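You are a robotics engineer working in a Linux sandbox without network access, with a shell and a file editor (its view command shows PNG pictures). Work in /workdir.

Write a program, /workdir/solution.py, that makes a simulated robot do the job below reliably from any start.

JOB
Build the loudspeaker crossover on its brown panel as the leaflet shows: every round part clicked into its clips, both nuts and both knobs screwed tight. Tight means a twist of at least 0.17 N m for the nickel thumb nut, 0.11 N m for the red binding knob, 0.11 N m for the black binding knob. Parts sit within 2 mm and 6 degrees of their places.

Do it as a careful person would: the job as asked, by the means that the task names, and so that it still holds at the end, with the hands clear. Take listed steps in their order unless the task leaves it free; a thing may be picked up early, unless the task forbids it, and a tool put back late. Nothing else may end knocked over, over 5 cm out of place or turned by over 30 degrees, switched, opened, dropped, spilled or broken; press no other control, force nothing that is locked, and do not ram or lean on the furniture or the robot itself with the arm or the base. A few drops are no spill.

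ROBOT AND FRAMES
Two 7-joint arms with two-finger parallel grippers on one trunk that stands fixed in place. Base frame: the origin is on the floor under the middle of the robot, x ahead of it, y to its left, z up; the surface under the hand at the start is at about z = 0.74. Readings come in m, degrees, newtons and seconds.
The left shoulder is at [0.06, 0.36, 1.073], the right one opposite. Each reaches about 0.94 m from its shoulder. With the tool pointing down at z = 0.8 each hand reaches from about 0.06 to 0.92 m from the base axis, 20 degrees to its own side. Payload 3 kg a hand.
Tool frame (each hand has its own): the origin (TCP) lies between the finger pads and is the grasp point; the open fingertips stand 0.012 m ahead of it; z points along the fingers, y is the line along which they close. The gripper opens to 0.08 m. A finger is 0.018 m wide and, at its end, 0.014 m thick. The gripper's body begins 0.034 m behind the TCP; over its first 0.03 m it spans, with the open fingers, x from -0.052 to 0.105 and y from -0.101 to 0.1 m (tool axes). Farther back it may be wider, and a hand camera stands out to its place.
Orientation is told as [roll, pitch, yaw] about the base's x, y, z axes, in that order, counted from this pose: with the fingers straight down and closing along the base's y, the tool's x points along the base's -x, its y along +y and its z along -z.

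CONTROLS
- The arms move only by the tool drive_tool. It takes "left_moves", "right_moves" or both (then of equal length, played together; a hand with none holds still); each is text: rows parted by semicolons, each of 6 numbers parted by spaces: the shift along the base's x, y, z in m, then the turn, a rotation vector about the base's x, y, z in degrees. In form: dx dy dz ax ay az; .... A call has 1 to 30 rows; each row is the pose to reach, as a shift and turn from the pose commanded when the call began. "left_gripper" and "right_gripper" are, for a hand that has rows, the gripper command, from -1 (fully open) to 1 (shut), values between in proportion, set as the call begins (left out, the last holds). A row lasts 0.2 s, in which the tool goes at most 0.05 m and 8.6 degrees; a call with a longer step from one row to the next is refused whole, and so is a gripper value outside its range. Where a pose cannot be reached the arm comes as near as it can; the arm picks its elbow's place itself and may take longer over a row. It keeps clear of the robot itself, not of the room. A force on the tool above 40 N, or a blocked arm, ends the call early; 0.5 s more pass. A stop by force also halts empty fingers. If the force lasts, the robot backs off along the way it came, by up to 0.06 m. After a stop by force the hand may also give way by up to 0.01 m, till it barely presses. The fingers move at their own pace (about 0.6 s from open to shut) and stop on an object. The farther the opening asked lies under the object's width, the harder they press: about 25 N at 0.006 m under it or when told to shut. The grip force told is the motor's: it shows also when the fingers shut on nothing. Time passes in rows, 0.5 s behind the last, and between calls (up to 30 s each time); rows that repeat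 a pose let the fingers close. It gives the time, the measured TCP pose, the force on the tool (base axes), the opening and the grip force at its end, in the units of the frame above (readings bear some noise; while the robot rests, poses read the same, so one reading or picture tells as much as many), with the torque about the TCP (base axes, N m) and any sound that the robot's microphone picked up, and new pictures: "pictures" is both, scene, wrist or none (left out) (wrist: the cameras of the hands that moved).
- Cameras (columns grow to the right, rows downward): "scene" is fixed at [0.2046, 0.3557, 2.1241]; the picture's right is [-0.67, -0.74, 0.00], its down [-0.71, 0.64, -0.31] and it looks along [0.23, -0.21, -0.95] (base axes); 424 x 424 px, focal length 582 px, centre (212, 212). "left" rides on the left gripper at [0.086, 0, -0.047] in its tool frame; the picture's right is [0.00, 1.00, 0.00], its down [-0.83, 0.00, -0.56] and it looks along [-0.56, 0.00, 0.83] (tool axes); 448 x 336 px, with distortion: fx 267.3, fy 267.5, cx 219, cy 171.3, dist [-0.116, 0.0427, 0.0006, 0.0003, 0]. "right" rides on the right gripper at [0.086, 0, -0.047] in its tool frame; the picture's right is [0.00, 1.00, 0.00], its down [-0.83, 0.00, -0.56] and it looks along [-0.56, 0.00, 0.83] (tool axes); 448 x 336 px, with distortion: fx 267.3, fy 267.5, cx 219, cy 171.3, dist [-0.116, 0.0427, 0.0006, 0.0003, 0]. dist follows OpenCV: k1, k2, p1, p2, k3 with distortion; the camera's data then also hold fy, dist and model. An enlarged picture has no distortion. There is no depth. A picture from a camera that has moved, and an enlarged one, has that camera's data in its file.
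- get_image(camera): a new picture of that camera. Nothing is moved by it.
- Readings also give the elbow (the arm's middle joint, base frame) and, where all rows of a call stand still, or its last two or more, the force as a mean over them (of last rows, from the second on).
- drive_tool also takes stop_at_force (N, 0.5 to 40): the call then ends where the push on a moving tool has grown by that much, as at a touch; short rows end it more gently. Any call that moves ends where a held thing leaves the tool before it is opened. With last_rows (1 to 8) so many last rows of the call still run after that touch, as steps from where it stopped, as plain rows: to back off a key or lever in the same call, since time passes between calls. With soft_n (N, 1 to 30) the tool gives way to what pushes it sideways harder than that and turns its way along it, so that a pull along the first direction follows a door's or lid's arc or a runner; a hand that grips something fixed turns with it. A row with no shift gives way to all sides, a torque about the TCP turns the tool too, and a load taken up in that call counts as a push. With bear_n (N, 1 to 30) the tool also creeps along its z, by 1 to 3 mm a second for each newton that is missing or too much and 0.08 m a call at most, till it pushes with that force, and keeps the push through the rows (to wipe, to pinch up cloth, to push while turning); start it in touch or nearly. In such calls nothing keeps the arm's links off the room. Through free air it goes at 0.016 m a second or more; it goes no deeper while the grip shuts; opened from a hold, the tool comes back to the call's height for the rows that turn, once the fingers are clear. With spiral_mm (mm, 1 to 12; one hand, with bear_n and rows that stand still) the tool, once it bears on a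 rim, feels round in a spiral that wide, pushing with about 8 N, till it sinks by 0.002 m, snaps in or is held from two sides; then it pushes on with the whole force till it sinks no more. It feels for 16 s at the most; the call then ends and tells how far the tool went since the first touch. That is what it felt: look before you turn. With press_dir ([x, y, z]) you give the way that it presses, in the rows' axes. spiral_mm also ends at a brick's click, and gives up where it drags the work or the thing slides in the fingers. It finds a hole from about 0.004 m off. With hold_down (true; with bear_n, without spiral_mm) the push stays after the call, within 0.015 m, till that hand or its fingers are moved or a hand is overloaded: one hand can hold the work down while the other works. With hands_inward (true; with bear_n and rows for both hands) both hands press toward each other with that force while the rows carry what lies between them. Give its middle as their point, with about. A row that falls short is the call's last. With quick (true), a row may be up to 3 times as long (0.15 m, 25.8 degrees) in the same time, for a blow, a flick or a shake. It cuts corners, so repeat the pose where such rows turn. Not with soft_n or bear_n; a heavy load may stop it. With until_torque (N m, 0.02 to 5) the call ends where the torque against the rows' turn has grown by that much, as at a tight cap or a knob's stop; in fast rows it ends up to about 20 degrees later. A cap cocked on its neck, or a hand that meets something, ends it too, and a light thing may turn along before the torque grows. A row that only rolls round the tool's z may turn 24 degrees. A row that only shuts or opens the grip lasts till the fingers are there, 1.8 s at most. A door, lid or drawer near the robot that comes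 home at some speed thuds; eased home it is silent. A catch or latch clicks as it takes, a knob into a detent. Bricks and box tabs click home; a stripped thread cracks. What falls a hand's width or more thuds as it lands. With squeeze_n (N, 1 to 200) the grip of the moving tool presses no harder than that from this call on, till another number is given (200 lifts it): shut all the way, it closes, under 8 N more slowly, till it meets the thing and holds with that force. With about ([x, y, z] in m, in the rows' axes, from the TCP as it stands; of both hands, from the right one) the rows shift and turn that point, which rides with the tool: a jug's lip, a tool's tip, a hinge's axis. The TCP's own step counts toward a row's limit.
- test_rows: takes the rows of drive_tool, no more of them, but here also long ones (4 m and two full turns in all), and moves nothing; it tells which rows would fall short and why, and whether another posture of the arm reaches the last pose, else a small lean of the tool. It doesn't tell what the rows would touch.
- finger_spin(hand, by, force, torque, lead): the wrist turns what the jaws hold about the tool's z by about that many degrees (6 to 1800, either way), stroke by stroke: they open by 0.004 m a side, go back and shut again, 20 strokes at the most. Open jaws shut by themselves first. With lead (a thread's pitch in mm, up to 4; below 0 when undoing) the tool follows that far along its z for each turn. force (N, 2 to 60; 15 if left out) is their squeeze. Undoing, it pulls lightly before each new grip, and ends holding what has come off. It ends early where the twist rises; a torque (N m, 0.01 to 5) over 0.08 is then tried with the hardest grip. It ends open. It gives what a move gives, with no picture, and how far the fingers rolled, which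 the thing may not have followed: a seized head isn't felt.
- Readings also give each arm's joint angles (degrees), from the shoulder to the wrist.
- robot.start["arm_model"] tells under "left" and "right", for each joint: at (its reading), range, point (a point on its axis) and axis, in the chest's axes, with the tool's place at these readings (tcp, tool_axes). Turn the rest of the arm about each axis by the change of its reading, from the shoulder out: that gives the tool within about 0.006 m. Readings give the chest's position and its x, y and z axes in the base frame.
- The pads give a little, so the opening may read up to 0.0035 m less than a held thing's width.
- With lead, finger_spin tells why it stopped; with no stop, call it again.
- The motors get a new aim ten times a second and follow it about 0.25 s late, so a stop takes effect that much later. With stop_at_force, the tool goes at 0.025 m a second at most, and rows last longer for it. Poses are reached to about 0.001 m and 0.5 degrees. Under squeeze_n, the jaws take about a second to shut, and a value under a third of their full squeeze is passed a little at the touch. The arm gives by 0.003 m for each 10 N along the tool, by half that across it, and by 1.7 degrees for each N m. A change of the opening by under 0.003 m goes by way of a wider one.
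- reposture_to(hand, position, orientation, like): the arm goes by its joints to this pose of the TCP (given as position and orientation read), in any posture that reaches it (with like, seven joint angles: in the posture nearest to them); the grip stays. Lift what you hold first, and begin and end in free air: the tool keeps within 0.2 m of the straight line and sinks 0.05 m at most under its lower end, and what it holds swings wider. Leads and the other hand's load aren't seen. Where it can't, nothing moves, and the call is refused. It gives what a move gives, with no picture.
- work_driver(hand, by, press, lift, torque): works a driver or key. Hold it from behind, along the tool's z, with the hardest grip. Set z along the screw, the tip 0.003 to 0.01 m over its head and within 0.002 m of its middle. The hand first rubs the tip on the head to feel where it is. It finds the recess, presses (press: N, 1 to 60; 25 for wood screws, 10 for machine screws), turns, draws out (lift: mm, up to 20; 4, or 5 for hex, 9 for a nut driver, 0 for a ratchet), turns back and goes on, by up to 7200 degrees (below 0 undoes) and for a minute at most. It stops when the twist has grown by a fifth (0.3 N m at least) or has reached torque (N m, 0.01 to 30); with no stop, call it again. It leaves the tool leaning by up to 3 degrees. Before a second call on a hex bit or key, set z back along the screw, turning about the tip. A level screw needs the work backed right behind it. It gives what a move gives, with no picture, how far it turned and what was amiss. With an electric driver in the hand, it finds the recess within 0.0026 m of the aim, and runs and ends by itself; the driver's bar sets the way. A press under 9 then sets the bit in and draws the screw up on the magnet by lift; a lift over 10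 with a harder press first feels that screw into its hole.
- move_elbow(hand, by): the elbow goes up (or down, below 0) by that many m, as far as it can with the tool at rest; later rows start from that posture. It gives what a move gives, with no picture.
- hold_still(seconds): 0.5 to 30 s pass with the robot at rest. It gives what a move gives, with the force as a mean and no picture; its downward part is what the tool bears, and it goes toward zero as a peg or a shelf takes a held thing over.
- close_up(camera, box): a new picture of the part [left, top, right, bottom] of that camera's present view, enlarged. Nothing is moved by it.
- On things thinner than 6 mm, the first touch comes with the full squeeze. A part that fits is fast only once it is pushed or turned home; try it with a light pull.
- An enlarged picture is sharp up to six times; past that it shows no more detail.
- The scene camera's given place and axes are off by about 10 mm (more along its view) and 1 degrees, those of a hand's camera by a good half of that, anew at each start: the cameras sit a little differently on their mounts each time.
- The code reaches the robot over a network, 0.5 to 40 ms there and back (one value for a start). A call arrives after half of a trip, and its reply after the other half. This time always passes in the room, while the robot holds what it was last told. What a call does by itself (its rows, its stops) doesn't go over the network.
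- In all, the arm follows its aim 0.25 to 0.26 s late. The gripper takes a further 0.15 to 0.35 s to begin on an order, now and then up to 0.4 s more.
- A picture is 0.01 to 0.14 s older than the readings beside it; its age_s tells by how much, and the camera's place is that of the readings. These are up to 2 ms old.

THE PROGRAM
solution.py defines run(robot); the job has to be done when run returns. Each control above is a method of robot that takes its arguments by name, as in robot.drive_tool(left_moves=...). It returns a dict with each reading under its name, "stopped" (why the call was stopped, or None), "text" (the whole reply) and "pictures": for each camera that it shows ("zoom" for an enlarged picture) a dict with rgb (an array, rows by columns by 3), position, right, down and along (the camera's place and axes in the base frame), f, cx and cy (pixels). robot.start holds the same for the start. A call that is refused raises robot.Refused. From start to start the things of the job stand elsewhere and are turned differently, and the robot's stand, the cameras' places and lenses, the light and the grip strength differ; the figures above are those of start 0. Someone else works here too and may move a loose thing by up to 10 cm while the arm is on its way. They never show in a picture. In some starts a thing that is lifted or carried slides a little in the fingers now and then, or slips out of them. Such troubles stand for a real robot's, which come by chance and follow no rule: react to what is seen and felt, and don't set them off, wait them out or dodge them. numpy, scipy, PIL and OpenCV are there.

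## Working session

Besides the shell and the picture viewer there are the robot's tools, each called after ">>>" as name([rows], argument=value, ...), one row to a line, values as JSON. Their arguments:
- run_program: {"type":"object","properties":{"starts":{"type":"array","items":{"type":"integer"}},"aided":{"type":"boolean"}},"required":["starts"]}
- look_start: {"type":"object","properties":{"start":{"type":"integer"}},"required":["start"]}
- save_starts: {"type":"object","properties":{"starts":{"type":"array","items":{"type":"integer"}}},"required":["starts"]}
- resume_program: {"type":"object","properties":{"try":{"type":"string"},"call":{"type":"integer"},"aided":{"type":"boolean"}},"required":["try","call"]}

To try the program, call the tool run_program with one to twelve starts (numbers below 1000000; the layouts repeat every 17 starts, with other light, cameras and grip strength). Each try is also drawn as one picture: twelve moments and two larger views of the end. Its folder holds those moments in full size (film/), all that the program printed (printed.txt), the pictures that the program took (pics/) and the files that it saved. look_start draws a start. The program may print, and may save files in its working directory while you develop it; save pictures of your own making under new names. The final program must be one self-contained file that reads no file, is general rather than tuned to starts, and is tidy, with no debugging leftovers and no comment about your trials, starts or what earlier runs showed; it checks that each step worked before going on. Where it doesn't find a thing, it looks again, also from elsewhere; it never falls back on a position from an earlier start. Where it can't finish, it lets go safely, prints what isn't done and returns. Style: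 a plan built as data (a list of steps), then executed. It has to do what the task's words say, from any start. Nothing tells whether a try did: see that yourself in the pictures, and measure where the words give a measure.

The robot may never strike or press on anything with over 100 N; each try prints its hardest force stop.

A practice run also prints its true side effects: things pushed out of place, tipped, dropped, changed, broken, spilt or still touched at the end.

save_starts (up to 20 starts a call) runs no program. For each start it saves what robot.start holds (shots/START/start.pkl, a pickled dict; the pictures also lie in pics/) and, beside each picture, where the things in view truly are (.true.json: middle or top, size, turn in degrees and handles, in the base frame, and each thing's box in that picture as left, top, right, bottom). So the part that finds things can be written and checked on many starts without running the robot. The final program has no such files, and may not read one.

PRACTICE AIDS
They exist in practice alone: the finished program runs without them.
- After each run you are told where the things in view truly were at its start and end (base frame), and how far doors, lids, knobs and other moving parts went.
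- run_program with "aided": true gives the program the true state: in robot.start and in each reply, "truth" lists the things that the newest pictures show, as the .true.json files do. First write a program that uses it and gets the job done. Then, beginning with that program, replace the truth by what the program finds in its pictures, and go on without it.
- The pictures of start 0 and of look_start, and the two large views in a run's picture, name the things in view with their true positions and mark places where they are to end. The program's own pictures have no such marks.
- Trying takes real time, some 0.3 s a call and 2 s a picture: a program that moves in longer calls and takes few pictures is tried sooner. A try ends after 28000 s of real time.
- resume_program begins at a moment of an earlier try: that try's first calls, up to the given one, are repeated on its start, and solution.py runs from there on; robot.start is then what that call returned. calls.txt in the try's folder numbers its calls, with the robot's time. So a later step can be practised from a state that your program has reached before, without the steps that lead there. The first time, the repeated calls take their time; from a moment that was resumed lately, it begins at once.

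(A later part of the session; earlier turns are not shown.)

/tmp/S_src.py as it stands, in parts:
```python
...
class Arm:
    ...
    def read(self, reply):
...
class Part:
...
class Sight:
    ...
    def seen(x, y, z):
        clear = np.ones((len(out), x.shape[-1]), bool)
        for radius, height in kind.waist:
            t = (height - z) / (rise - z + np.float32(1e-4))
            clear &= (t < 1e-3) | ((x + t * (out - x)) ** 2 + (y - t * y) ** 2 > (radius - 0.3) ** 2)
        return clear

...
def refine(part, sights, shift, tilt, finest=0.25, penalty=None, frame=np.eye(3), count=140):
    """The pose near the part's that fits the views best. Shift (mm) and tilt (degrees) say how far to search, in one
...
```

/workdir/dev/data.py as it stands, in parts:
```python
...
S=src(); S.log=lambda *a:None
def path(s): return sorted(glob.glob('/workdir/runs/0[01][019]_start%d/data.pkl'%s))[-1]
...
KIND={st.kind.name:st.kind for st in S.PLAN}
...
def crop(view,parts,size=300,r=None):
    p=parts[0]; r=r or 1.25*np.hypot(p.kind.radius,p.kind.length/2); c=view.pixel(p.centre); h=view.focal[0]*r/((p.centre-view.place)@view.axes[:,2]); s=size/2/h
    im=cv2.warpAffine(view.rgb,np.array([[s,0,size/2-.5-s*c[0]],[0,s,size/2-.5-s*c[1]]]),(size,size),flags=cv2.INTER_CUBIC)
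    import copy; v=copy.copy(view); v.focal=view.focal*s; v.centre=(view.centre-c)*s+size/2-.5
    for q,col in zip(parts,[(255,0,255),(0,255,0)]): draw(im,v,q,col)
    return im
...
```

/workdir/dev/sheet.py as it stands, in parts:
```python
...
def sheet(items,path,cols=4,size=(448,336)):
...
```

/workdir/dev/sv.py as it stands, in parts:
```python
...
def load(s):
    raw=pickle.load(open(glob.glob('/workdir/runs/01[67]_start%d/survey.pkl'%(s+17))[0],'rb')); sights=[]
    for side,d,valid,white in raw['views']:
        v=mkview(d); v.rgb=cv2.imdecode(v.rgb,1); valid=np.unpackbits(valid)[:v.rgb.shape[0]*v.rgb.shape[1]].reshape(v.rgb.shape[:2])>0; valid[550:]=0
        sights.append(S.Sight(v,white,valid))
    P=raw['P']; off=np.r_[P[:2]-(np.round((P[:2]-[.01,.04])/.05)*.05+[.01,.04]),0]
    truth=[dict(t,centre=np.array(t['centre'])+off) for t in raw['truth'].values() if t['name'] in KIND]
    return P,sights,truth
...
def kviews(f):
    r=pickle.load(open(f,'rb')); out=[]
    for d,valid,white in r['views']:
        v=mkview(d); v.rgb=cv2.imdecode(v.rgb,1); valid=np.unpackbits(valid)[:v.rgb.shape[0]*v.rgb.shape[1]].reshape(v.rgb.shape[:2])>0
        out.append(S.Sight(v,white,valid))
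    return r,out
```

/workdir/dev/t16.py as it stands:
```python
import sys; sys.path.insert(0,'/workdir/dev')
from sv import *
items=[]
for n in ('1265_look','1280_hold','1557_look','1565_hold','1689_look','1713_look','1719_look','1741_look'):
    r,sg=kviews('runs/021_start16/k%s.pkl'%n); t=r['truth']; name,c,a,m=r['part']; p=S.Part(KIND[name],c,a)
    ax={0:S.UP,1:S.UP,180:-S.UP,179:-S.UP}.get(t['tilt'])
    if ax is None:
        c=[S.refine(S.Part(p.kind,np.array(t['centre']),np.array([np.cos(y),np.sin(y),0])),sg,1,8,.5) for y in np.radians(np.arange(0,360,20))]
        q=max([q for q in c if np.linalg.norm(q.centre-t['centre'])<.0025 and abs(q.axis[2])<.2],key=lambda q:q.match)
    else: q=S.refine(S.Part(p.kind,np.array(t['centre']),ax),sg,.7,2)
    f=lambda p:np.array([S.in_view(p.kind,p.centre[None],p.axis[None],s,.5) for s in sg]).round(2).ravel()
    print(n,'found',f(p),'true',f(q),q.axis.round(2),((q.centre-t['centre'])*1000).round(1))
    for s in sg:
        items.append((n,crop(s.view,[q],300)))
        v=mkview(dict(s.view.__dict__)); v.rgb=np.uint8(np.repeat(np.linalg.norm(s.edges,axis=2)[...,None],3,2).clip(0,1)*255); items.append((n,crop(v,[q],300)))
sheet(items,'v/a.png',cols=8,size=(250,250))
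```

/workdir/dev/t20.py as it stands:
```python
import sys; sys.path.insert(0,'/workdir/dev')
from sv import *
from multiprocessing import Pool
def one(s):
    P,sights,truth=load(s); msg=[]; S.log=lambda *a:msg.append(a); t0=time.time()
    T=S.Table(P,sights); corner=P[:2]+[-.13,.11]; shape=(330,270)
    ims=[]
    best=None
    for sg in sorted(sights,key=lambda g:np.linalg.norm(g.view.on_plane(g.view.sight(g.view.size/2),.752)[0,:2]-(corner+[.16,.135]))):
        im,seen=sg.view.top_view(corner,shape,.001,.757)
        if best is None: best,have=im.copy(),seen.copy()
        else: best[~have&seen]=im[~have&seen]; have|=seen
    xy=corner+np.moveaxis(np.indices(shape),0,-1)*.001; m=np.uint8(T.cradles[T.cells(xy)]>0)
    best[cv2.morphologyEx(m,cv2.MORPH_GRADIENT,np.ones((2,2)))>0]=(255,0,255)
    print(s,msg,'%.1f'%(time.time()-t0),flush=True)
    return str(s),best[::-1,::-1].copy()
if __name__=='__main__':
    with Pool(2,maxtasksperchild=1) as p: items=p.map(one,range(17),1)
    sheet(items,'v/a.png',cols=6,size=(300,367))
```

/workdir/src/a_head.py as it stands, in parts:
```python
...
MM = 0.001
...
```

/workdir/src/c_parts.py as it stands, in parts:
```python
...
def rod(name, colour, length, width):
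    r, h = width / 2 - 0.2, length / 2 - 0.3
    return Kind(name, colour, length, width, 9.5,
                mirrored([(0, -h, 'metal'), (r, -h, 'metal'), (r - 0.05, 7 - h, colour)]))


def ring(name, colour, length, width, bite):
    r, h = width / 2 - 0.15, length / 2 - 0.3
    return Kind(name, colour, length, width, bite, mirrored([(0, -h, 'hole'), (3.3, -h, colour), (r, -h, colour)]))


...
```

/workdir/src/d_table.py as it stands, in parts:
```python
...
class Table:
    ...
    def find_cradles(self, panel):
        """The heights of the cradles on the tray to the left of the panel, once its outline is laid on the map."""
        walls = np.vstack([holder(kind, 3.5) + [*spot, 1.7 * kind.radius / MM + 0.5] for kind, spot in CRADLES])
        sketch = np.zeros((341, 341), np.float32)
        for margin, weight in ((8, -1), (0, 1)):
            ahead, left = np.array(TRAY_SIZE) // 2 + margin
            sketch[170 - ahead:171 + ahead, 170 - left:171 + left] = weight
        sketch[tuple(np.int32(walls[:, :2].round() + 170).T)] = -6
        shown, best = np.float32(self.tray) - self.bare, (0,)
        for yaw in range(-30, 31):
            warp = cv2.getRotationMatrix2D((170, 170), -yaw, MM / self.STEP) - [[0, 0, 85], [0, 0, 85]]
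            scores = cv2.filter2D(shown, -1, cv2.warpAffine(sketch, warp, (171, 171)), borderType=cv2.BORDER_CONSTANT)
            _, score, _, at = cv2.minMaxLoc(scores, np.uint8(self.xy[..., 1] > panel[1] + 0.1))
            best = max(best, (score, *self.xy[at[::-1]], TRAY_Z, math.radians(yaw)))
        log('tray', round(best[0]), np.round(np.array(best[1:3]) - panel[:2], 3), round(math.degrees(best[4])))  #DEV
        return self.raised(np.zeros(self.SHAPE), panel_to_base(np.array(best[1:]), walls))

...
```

View /workdir/v/a.png

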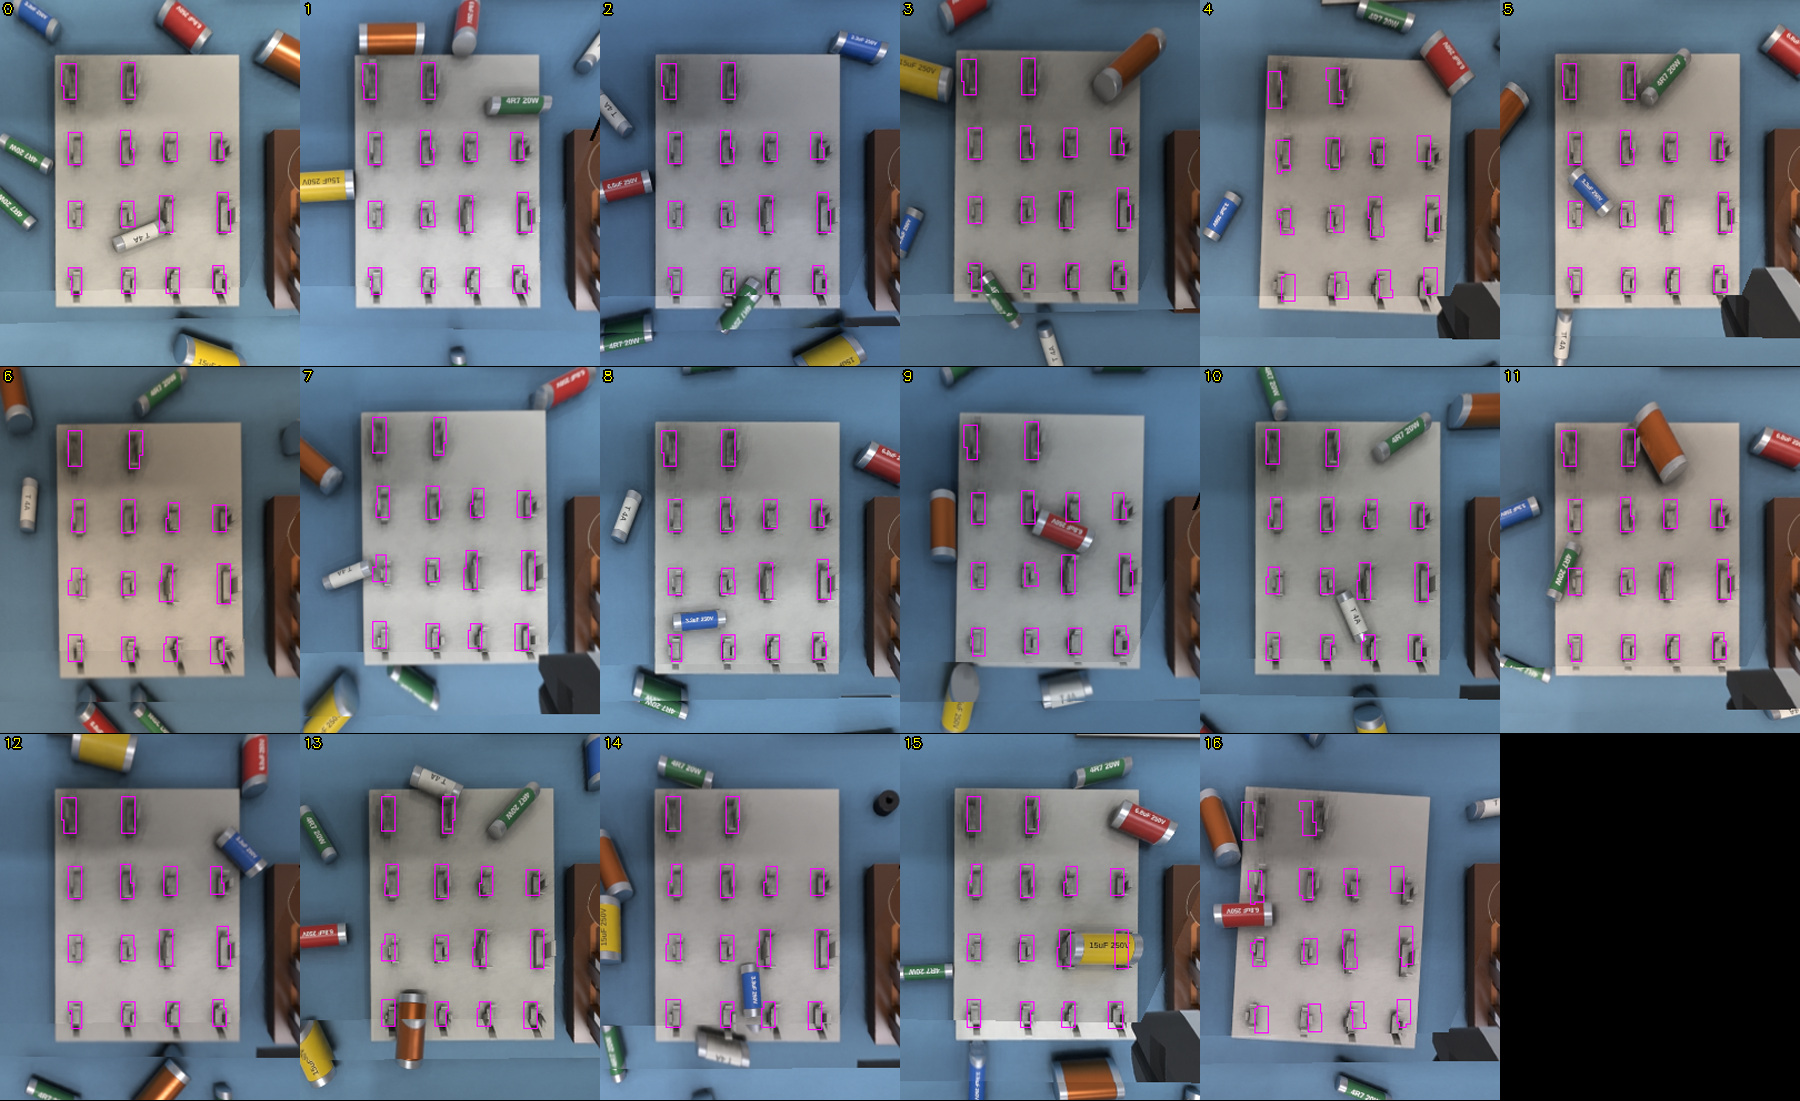

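```bash
cd /workdir && python3 - <<'E'
p='/workdir/src/d_table.py'; s=open(p).read()
s=s.replace("(170, 170), -yaw, MM","(170, 170), yaw, MM")
s=s.replace("        shown, best = np.float32(self.tray) - self.bare, (0,)\n","        sketch, shown, best = cv2.GaussianBlur(sketch, (0, 0), 1.5), np.float32(self.tray) - self.bare, (-np.inf,)\n")
open(p,'w').write(s)
E
OMP_NUM_THREADS=1 timeout 550 python3 dev/t20.py | tr '\n' ' '
```

```text
0 [('tray', 8603, array([0.036, 0.246]), 0)] 1.2 1 [('tray', 7998, array([0.036, 0.246]), 0)] 1.2 2 [('tray', 8504, array([0.036, 0.246]), 0)] 1.2 3 [('tray', 8036, array([0.04 , 0.246]), 0)] 1.3 4 [('tray', 8595, array([0.032, 0.238]), -2)] 1.1 5 [('tray', 7916, array([0.036, 0.246]), 0)] 1.2 6 [('tray', 9017, array([0.032, 0.244]), 1)] 1.1 7 [('tray', 8705, array([0.046, 0.238]), 1)] 1.2 8 [('tray', 8208, array([0.036, 0.246]), 0)] 1.2 9 [('tray', 8492, array([0.042, 0.244]), -1)] 1.2 10 [('tray', 8220, array([0.036, 0.246]), 0)] 1.1 11 [('tray', 8137, array([0.036, 0.246]), 0)] 1.2 12 [('tray', 8753, array([0.036, 0.246]), 0)] 1.1 13 [('tray', 7471, array([0.036, 0.232]), 0)] 1.1 14 [('tray', 8127, array([0.036, 0.246]), 0)] 1.1 15 [('tray', 8009, array([0.036, 0.246]), 0)] 1.1 16 [('tray', 8276, array([0.034, 0.262]), -3)] 1.1 
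```

View /workdir/v/a.png

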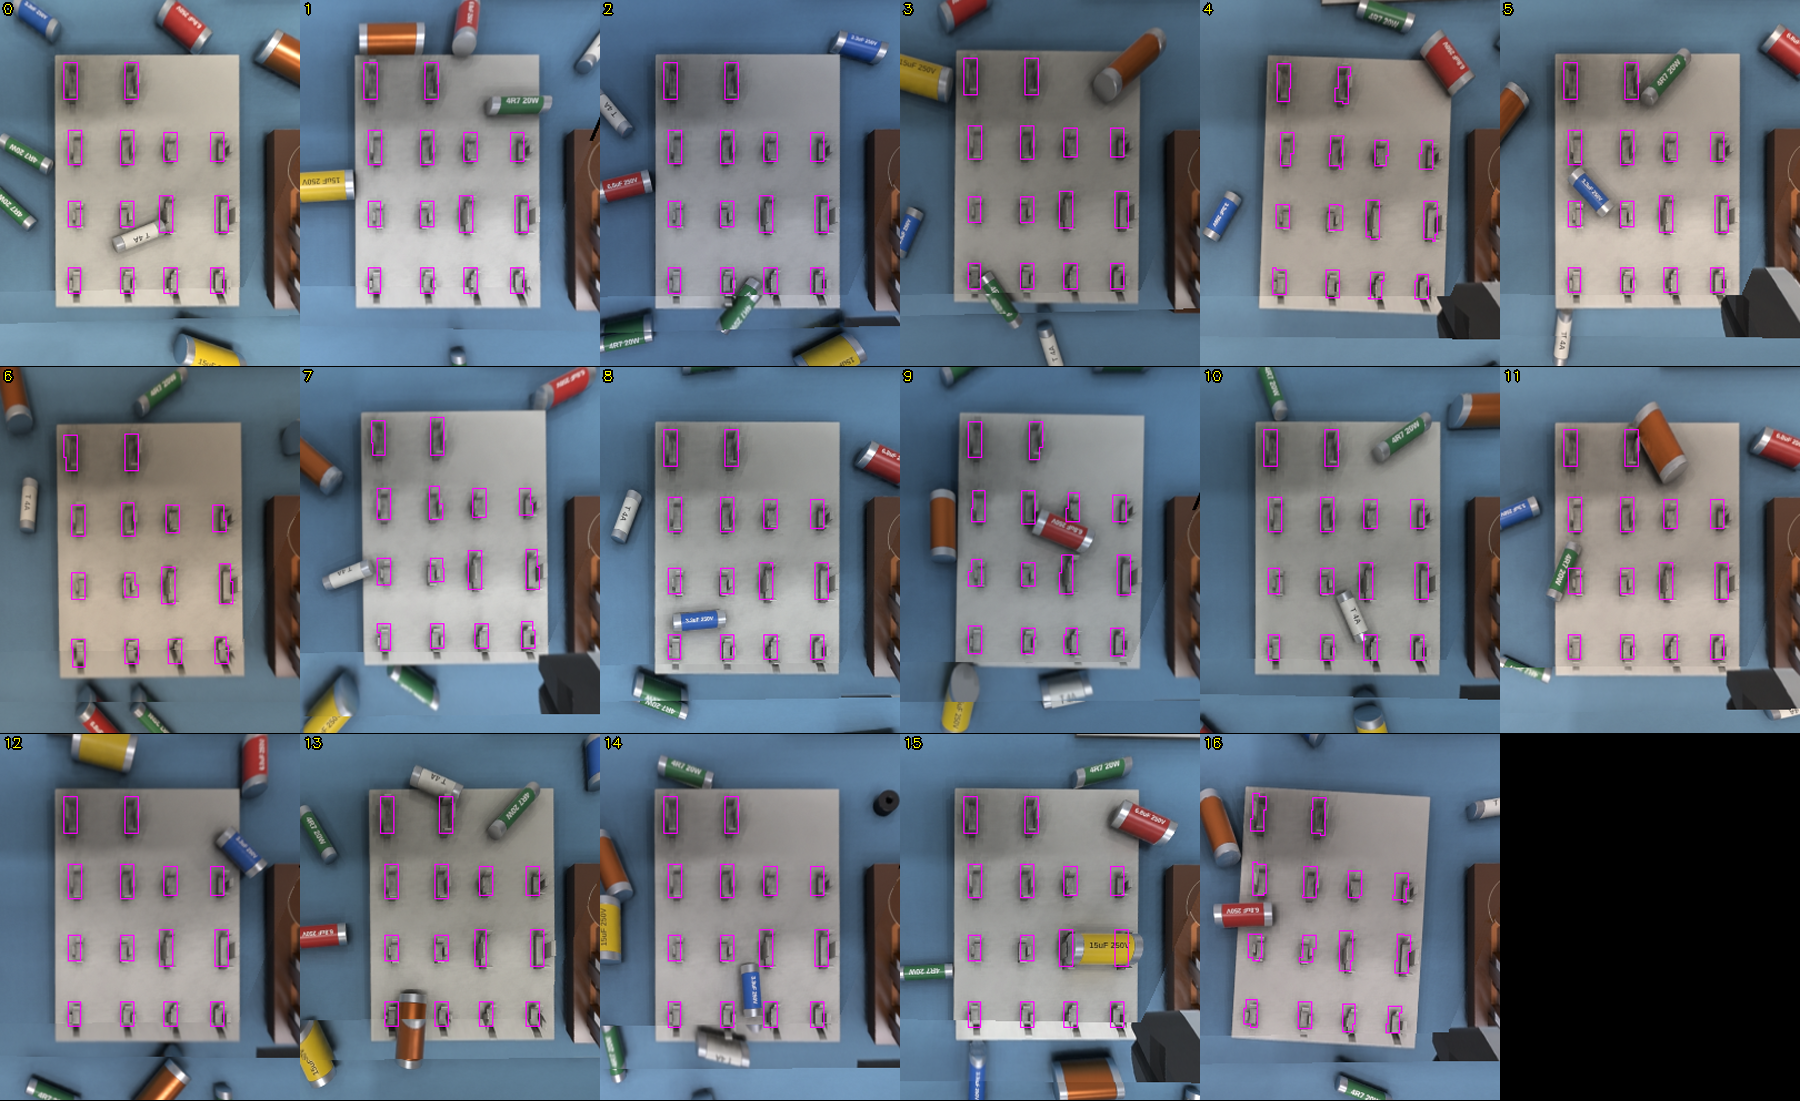

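```bash
cd /workdir && cat dev/t17.py && cat > dev/t21.py <<'E'
"""Refits the in-hand pictures of runs; prints the error by kind in the tool frame."""
import sys; sys.path.insert(0,'/workdir/dev')
from sv import *
from multiprocessing import Pool
import collections
def one(f):
    r,sg=kviews(f); name,c,a,m=r['part']; t=r['truth']
    if t is None or np.linalg.norm(c-t['centre'])>.004 or m<.5: return None
    place,axes=r['tool']; p=S.refine(S.Part(KIND[name],c,a),sg,(1.5,.4,1.5),(1,5,1),.15,None,axes)
    return name.split()[-1] if KIND[name].length<.03 else name.split()[0],axes.T@(p.centre-t['centre'])*1000,p.match
if __name__=='__main__':
    fs=sorted(glob.glob('runs/%s*/k*_hold.pkl'%sys.argv[1]))
    with Pool(2) as p: R=[r for r in p.map(one,fs) if r]
    by=collections.defaultdict(list)
    for n,e,m in R: by[n].append([*e,m])
    for n,e in by.items(): print('%-10s'%n,len(e),np.mean(e,0).round(2),np.std(e,0).round(2))
E
OMP_NUM_THREADS=1 timeout 550 python3 dev/t21.py 021
```

```text
import sys; sys.path.insert(0,'/workdir/dev')
from sv import *
import collections
E=collections.defaultdict(list)
for run in sorted(glob.glob('runs/%s*'%sys.argv[1])):
    last=None
    for f in sorted(glob.glob(run+'/k*_*.pkl')):
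        r=pickle.load(open(f,'rb'))
        if r['tag']!='hold': last=None; continue
        t=r['truth']
        if t is None: continue
        pl,ax=r['tool']; h=ax.T@(t['centre']-pl)*1000; e=ax.T@(r['part'][1]-t['centre'])*1000
        if np.linalg.norm(e)<5: E[r['part'][0]].append(np.r_[e,r['part'][3]])
        if last is not None and np.linalg.norm(h-last)>1.8: print(f[5:],r['part'][0],last.round(1),h.round(1),'err',e.round(1),round(r['part'][3],2))
        last=h
for k,v in E.items(): v=np.array(v); print(k[:16].ljust(16),len(v),v.mean(0).round(2),v.std(0).round(2),'min',v[:,3].min().round(2))
white      19 [ 0.89 -0.02 -0.47  0.77] [0.49 0.4  0.39 0.05]
green      25 [ 0.96 -0.05 -0.28  0.74] [0.72 0.43 0.57 0.04]
blue       11 [ 0.8  -0.25 -0.4   0.76] [0.6  0.34 0.5  0.03]
red        9 [ 0.68 -0.49 -0.37  0.76] [0.3  0.29 0.47 0.04]
iron-cored 14 [ 0.67 -0.36 -0.45  0.81] [0.42 0.41 0.54 0.06]
yellow     4 [ 0.54  0.13 -0.16  0.75] [0.37 0.2  0.24 0.02]
collar     8 [-2.29 -0.13  1.43  0.75] [1.58 0.34 0.89 0.06]
knob       3 [-0.46  0.11 -0.45  0.64] [0.58 0.05 0.31 0.02]
coil       6 [-0.4   0.12  0.14  0.71] [0.46 0.25 0.21 0.03]
disc       9 [-1.2   0.12  0.74  0.69] [0.89 0.3  0.36 0.04]
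nut        6 [-0.13 -0.    0.13  0.85] [0.47 0.37 0.56 0.01]
```

```bash
cd /workdir && cat > /tmp/a.py <<'E'
import sys; sys.path.insert(0,'/workdir/dev')
from sv import *
items=[]; seen={}
for f in sorted(glob.glob('runs/021*/k*_hold.pkl')):
    r=pickle.load(open(f,'rb')); name,c,a,m=r['part']; t=r['truth']
    key=name if 'collar' in name or 'disc' in name or 'green' in name else None
    if key and t and seen.get(key,0)<2:
        seen[key]=seen.get(key,0)+1; r,sg=kviews(f); p=S.Part(KIND[name],np.array(t['centre']),a)
        items.append((f[-14:],crop(sg[0].view,[p],450)))
sheet(items,'v/a.png',cols=4,size=(450,450))
E
OMP_NUM_THREADS=1 timeout 550 python3 /tmp/a.py
```

```text
(no output)
```

View /workdir/v/a.png

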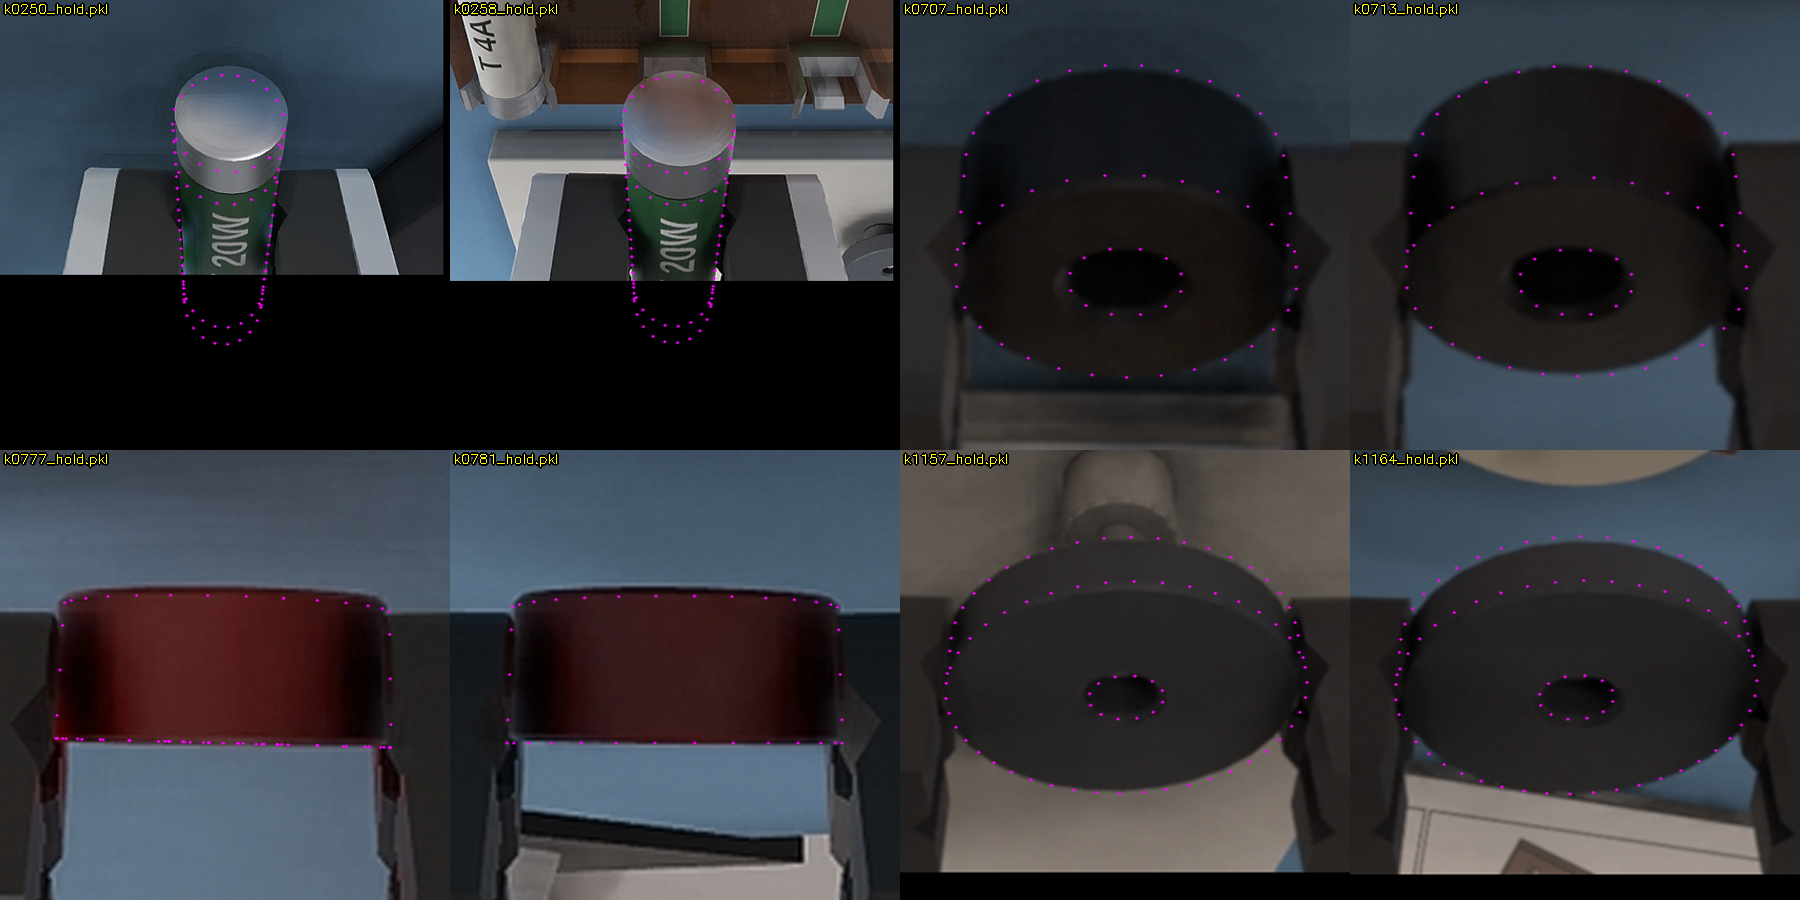

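```bash
cd /workdir && sed -i 's|r, h = width / 2 - 0.15, length / 2 - 0.3|r, h = width / 2 - 0.35, length / 2 - 0.1|; s|r, h = width / 2 - 0.2, length / 2 - 0.3|r, h = width / 2 - 0.12, length / 2 - 0.15|' src/c_parts.py && OMP_NUM_THREADS=1 timeout 550 python3 dev/t21.py 021
```

```text
white      19 [ 0.09 -0.01  0.01  0.77] [0.5  0.39 0.37 0.05]
green      25 [ 0.16 -0.03  0.21  0.74] [0.7  0.43 0.54 0.04]
blue       11 [ 0.06 -0.23  0.03  0.75] [0.57 0.35 0.46 0.03]
red        9 [ 0.06 -0.48 -0.01  0.76] [0.29 0.29 0.43 0.04]
iron-cored 14 [ 0.21 -0.33 -0.19  0.81] [0.39 0.41 0.49 0.06]
yellow     4 [0.02 0.13 0.16 0.75] [0.38 0.2  0.28 0.02]
collar     8 [-1.48 -0.07  1.06  0.76] [0.93 0.36 0.65 0.05]
knob       3 [-0.46  0.11 -0.45  0.64] [0.58 0.05 0.31 0.02]
coil       6 [-0.4   0.12  0.14  0.71] [0.46 0.25 0.21 0.03]
disc       9 [-0.28  0.06  0.11  0.71] [0.7  0.28 0.24 0.04]
nut        6 [-0.13 -0.    0.13  0.85] [0.47 0.37 0.56 0.01]
```

```bash
cd /workdir && OMP_NUM_THREADS=1 timeout 550 python3 dev/t16.py
```

```text
1265_look found [0.9  0.97 0.92 0.97] true [0.9  0.97 0.92 0.97] [-0.    0.02  1.  ] [ 0.7 -0.4  0.7]
1280_hold found [0.84 0.89] true [0.83 0.89] [-0.01 -0.    1.  ] [ 0.2 -0.4 -0.3]
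1557_look found [0.77 0.86 0.78 0.87] true [0.75 0.89 0.69 0.87] [-0.07  0.06 -1.  ] [ 0.  -0.3  1.1]
1565_hold found [0.66 0.72] true [0.67 0.72] [ 0.    0.02 -1.  ] [-1.2 -0.   0.8]
1689_look found [0.77 0.77 0.75 0.72] true [0.71 0.82 0.75 0.75] [ 0.01 -0.02 -1.  ] [ 0.2 -0.4 -0.1]
1713_look found [0.57 0.88 0.5  0.7 ] true [0.66 0.54 0.7  0.44] [0.47 0.88 0.05] [ 0.2  0.8 -0.1]
1719_look found [0.5  0.73 0.63 0.75] true [0.77 0.82 0.74 0.7 ] [0.46 0.89 0.02] [-0.7  0.2  0.1]
1741_look found [0.54 0.8  0.45 0.83] true [0.77 0.79 0.56 0.67] [0.46 0.89 0.01] [-0.7  0.1 -0.5]
```

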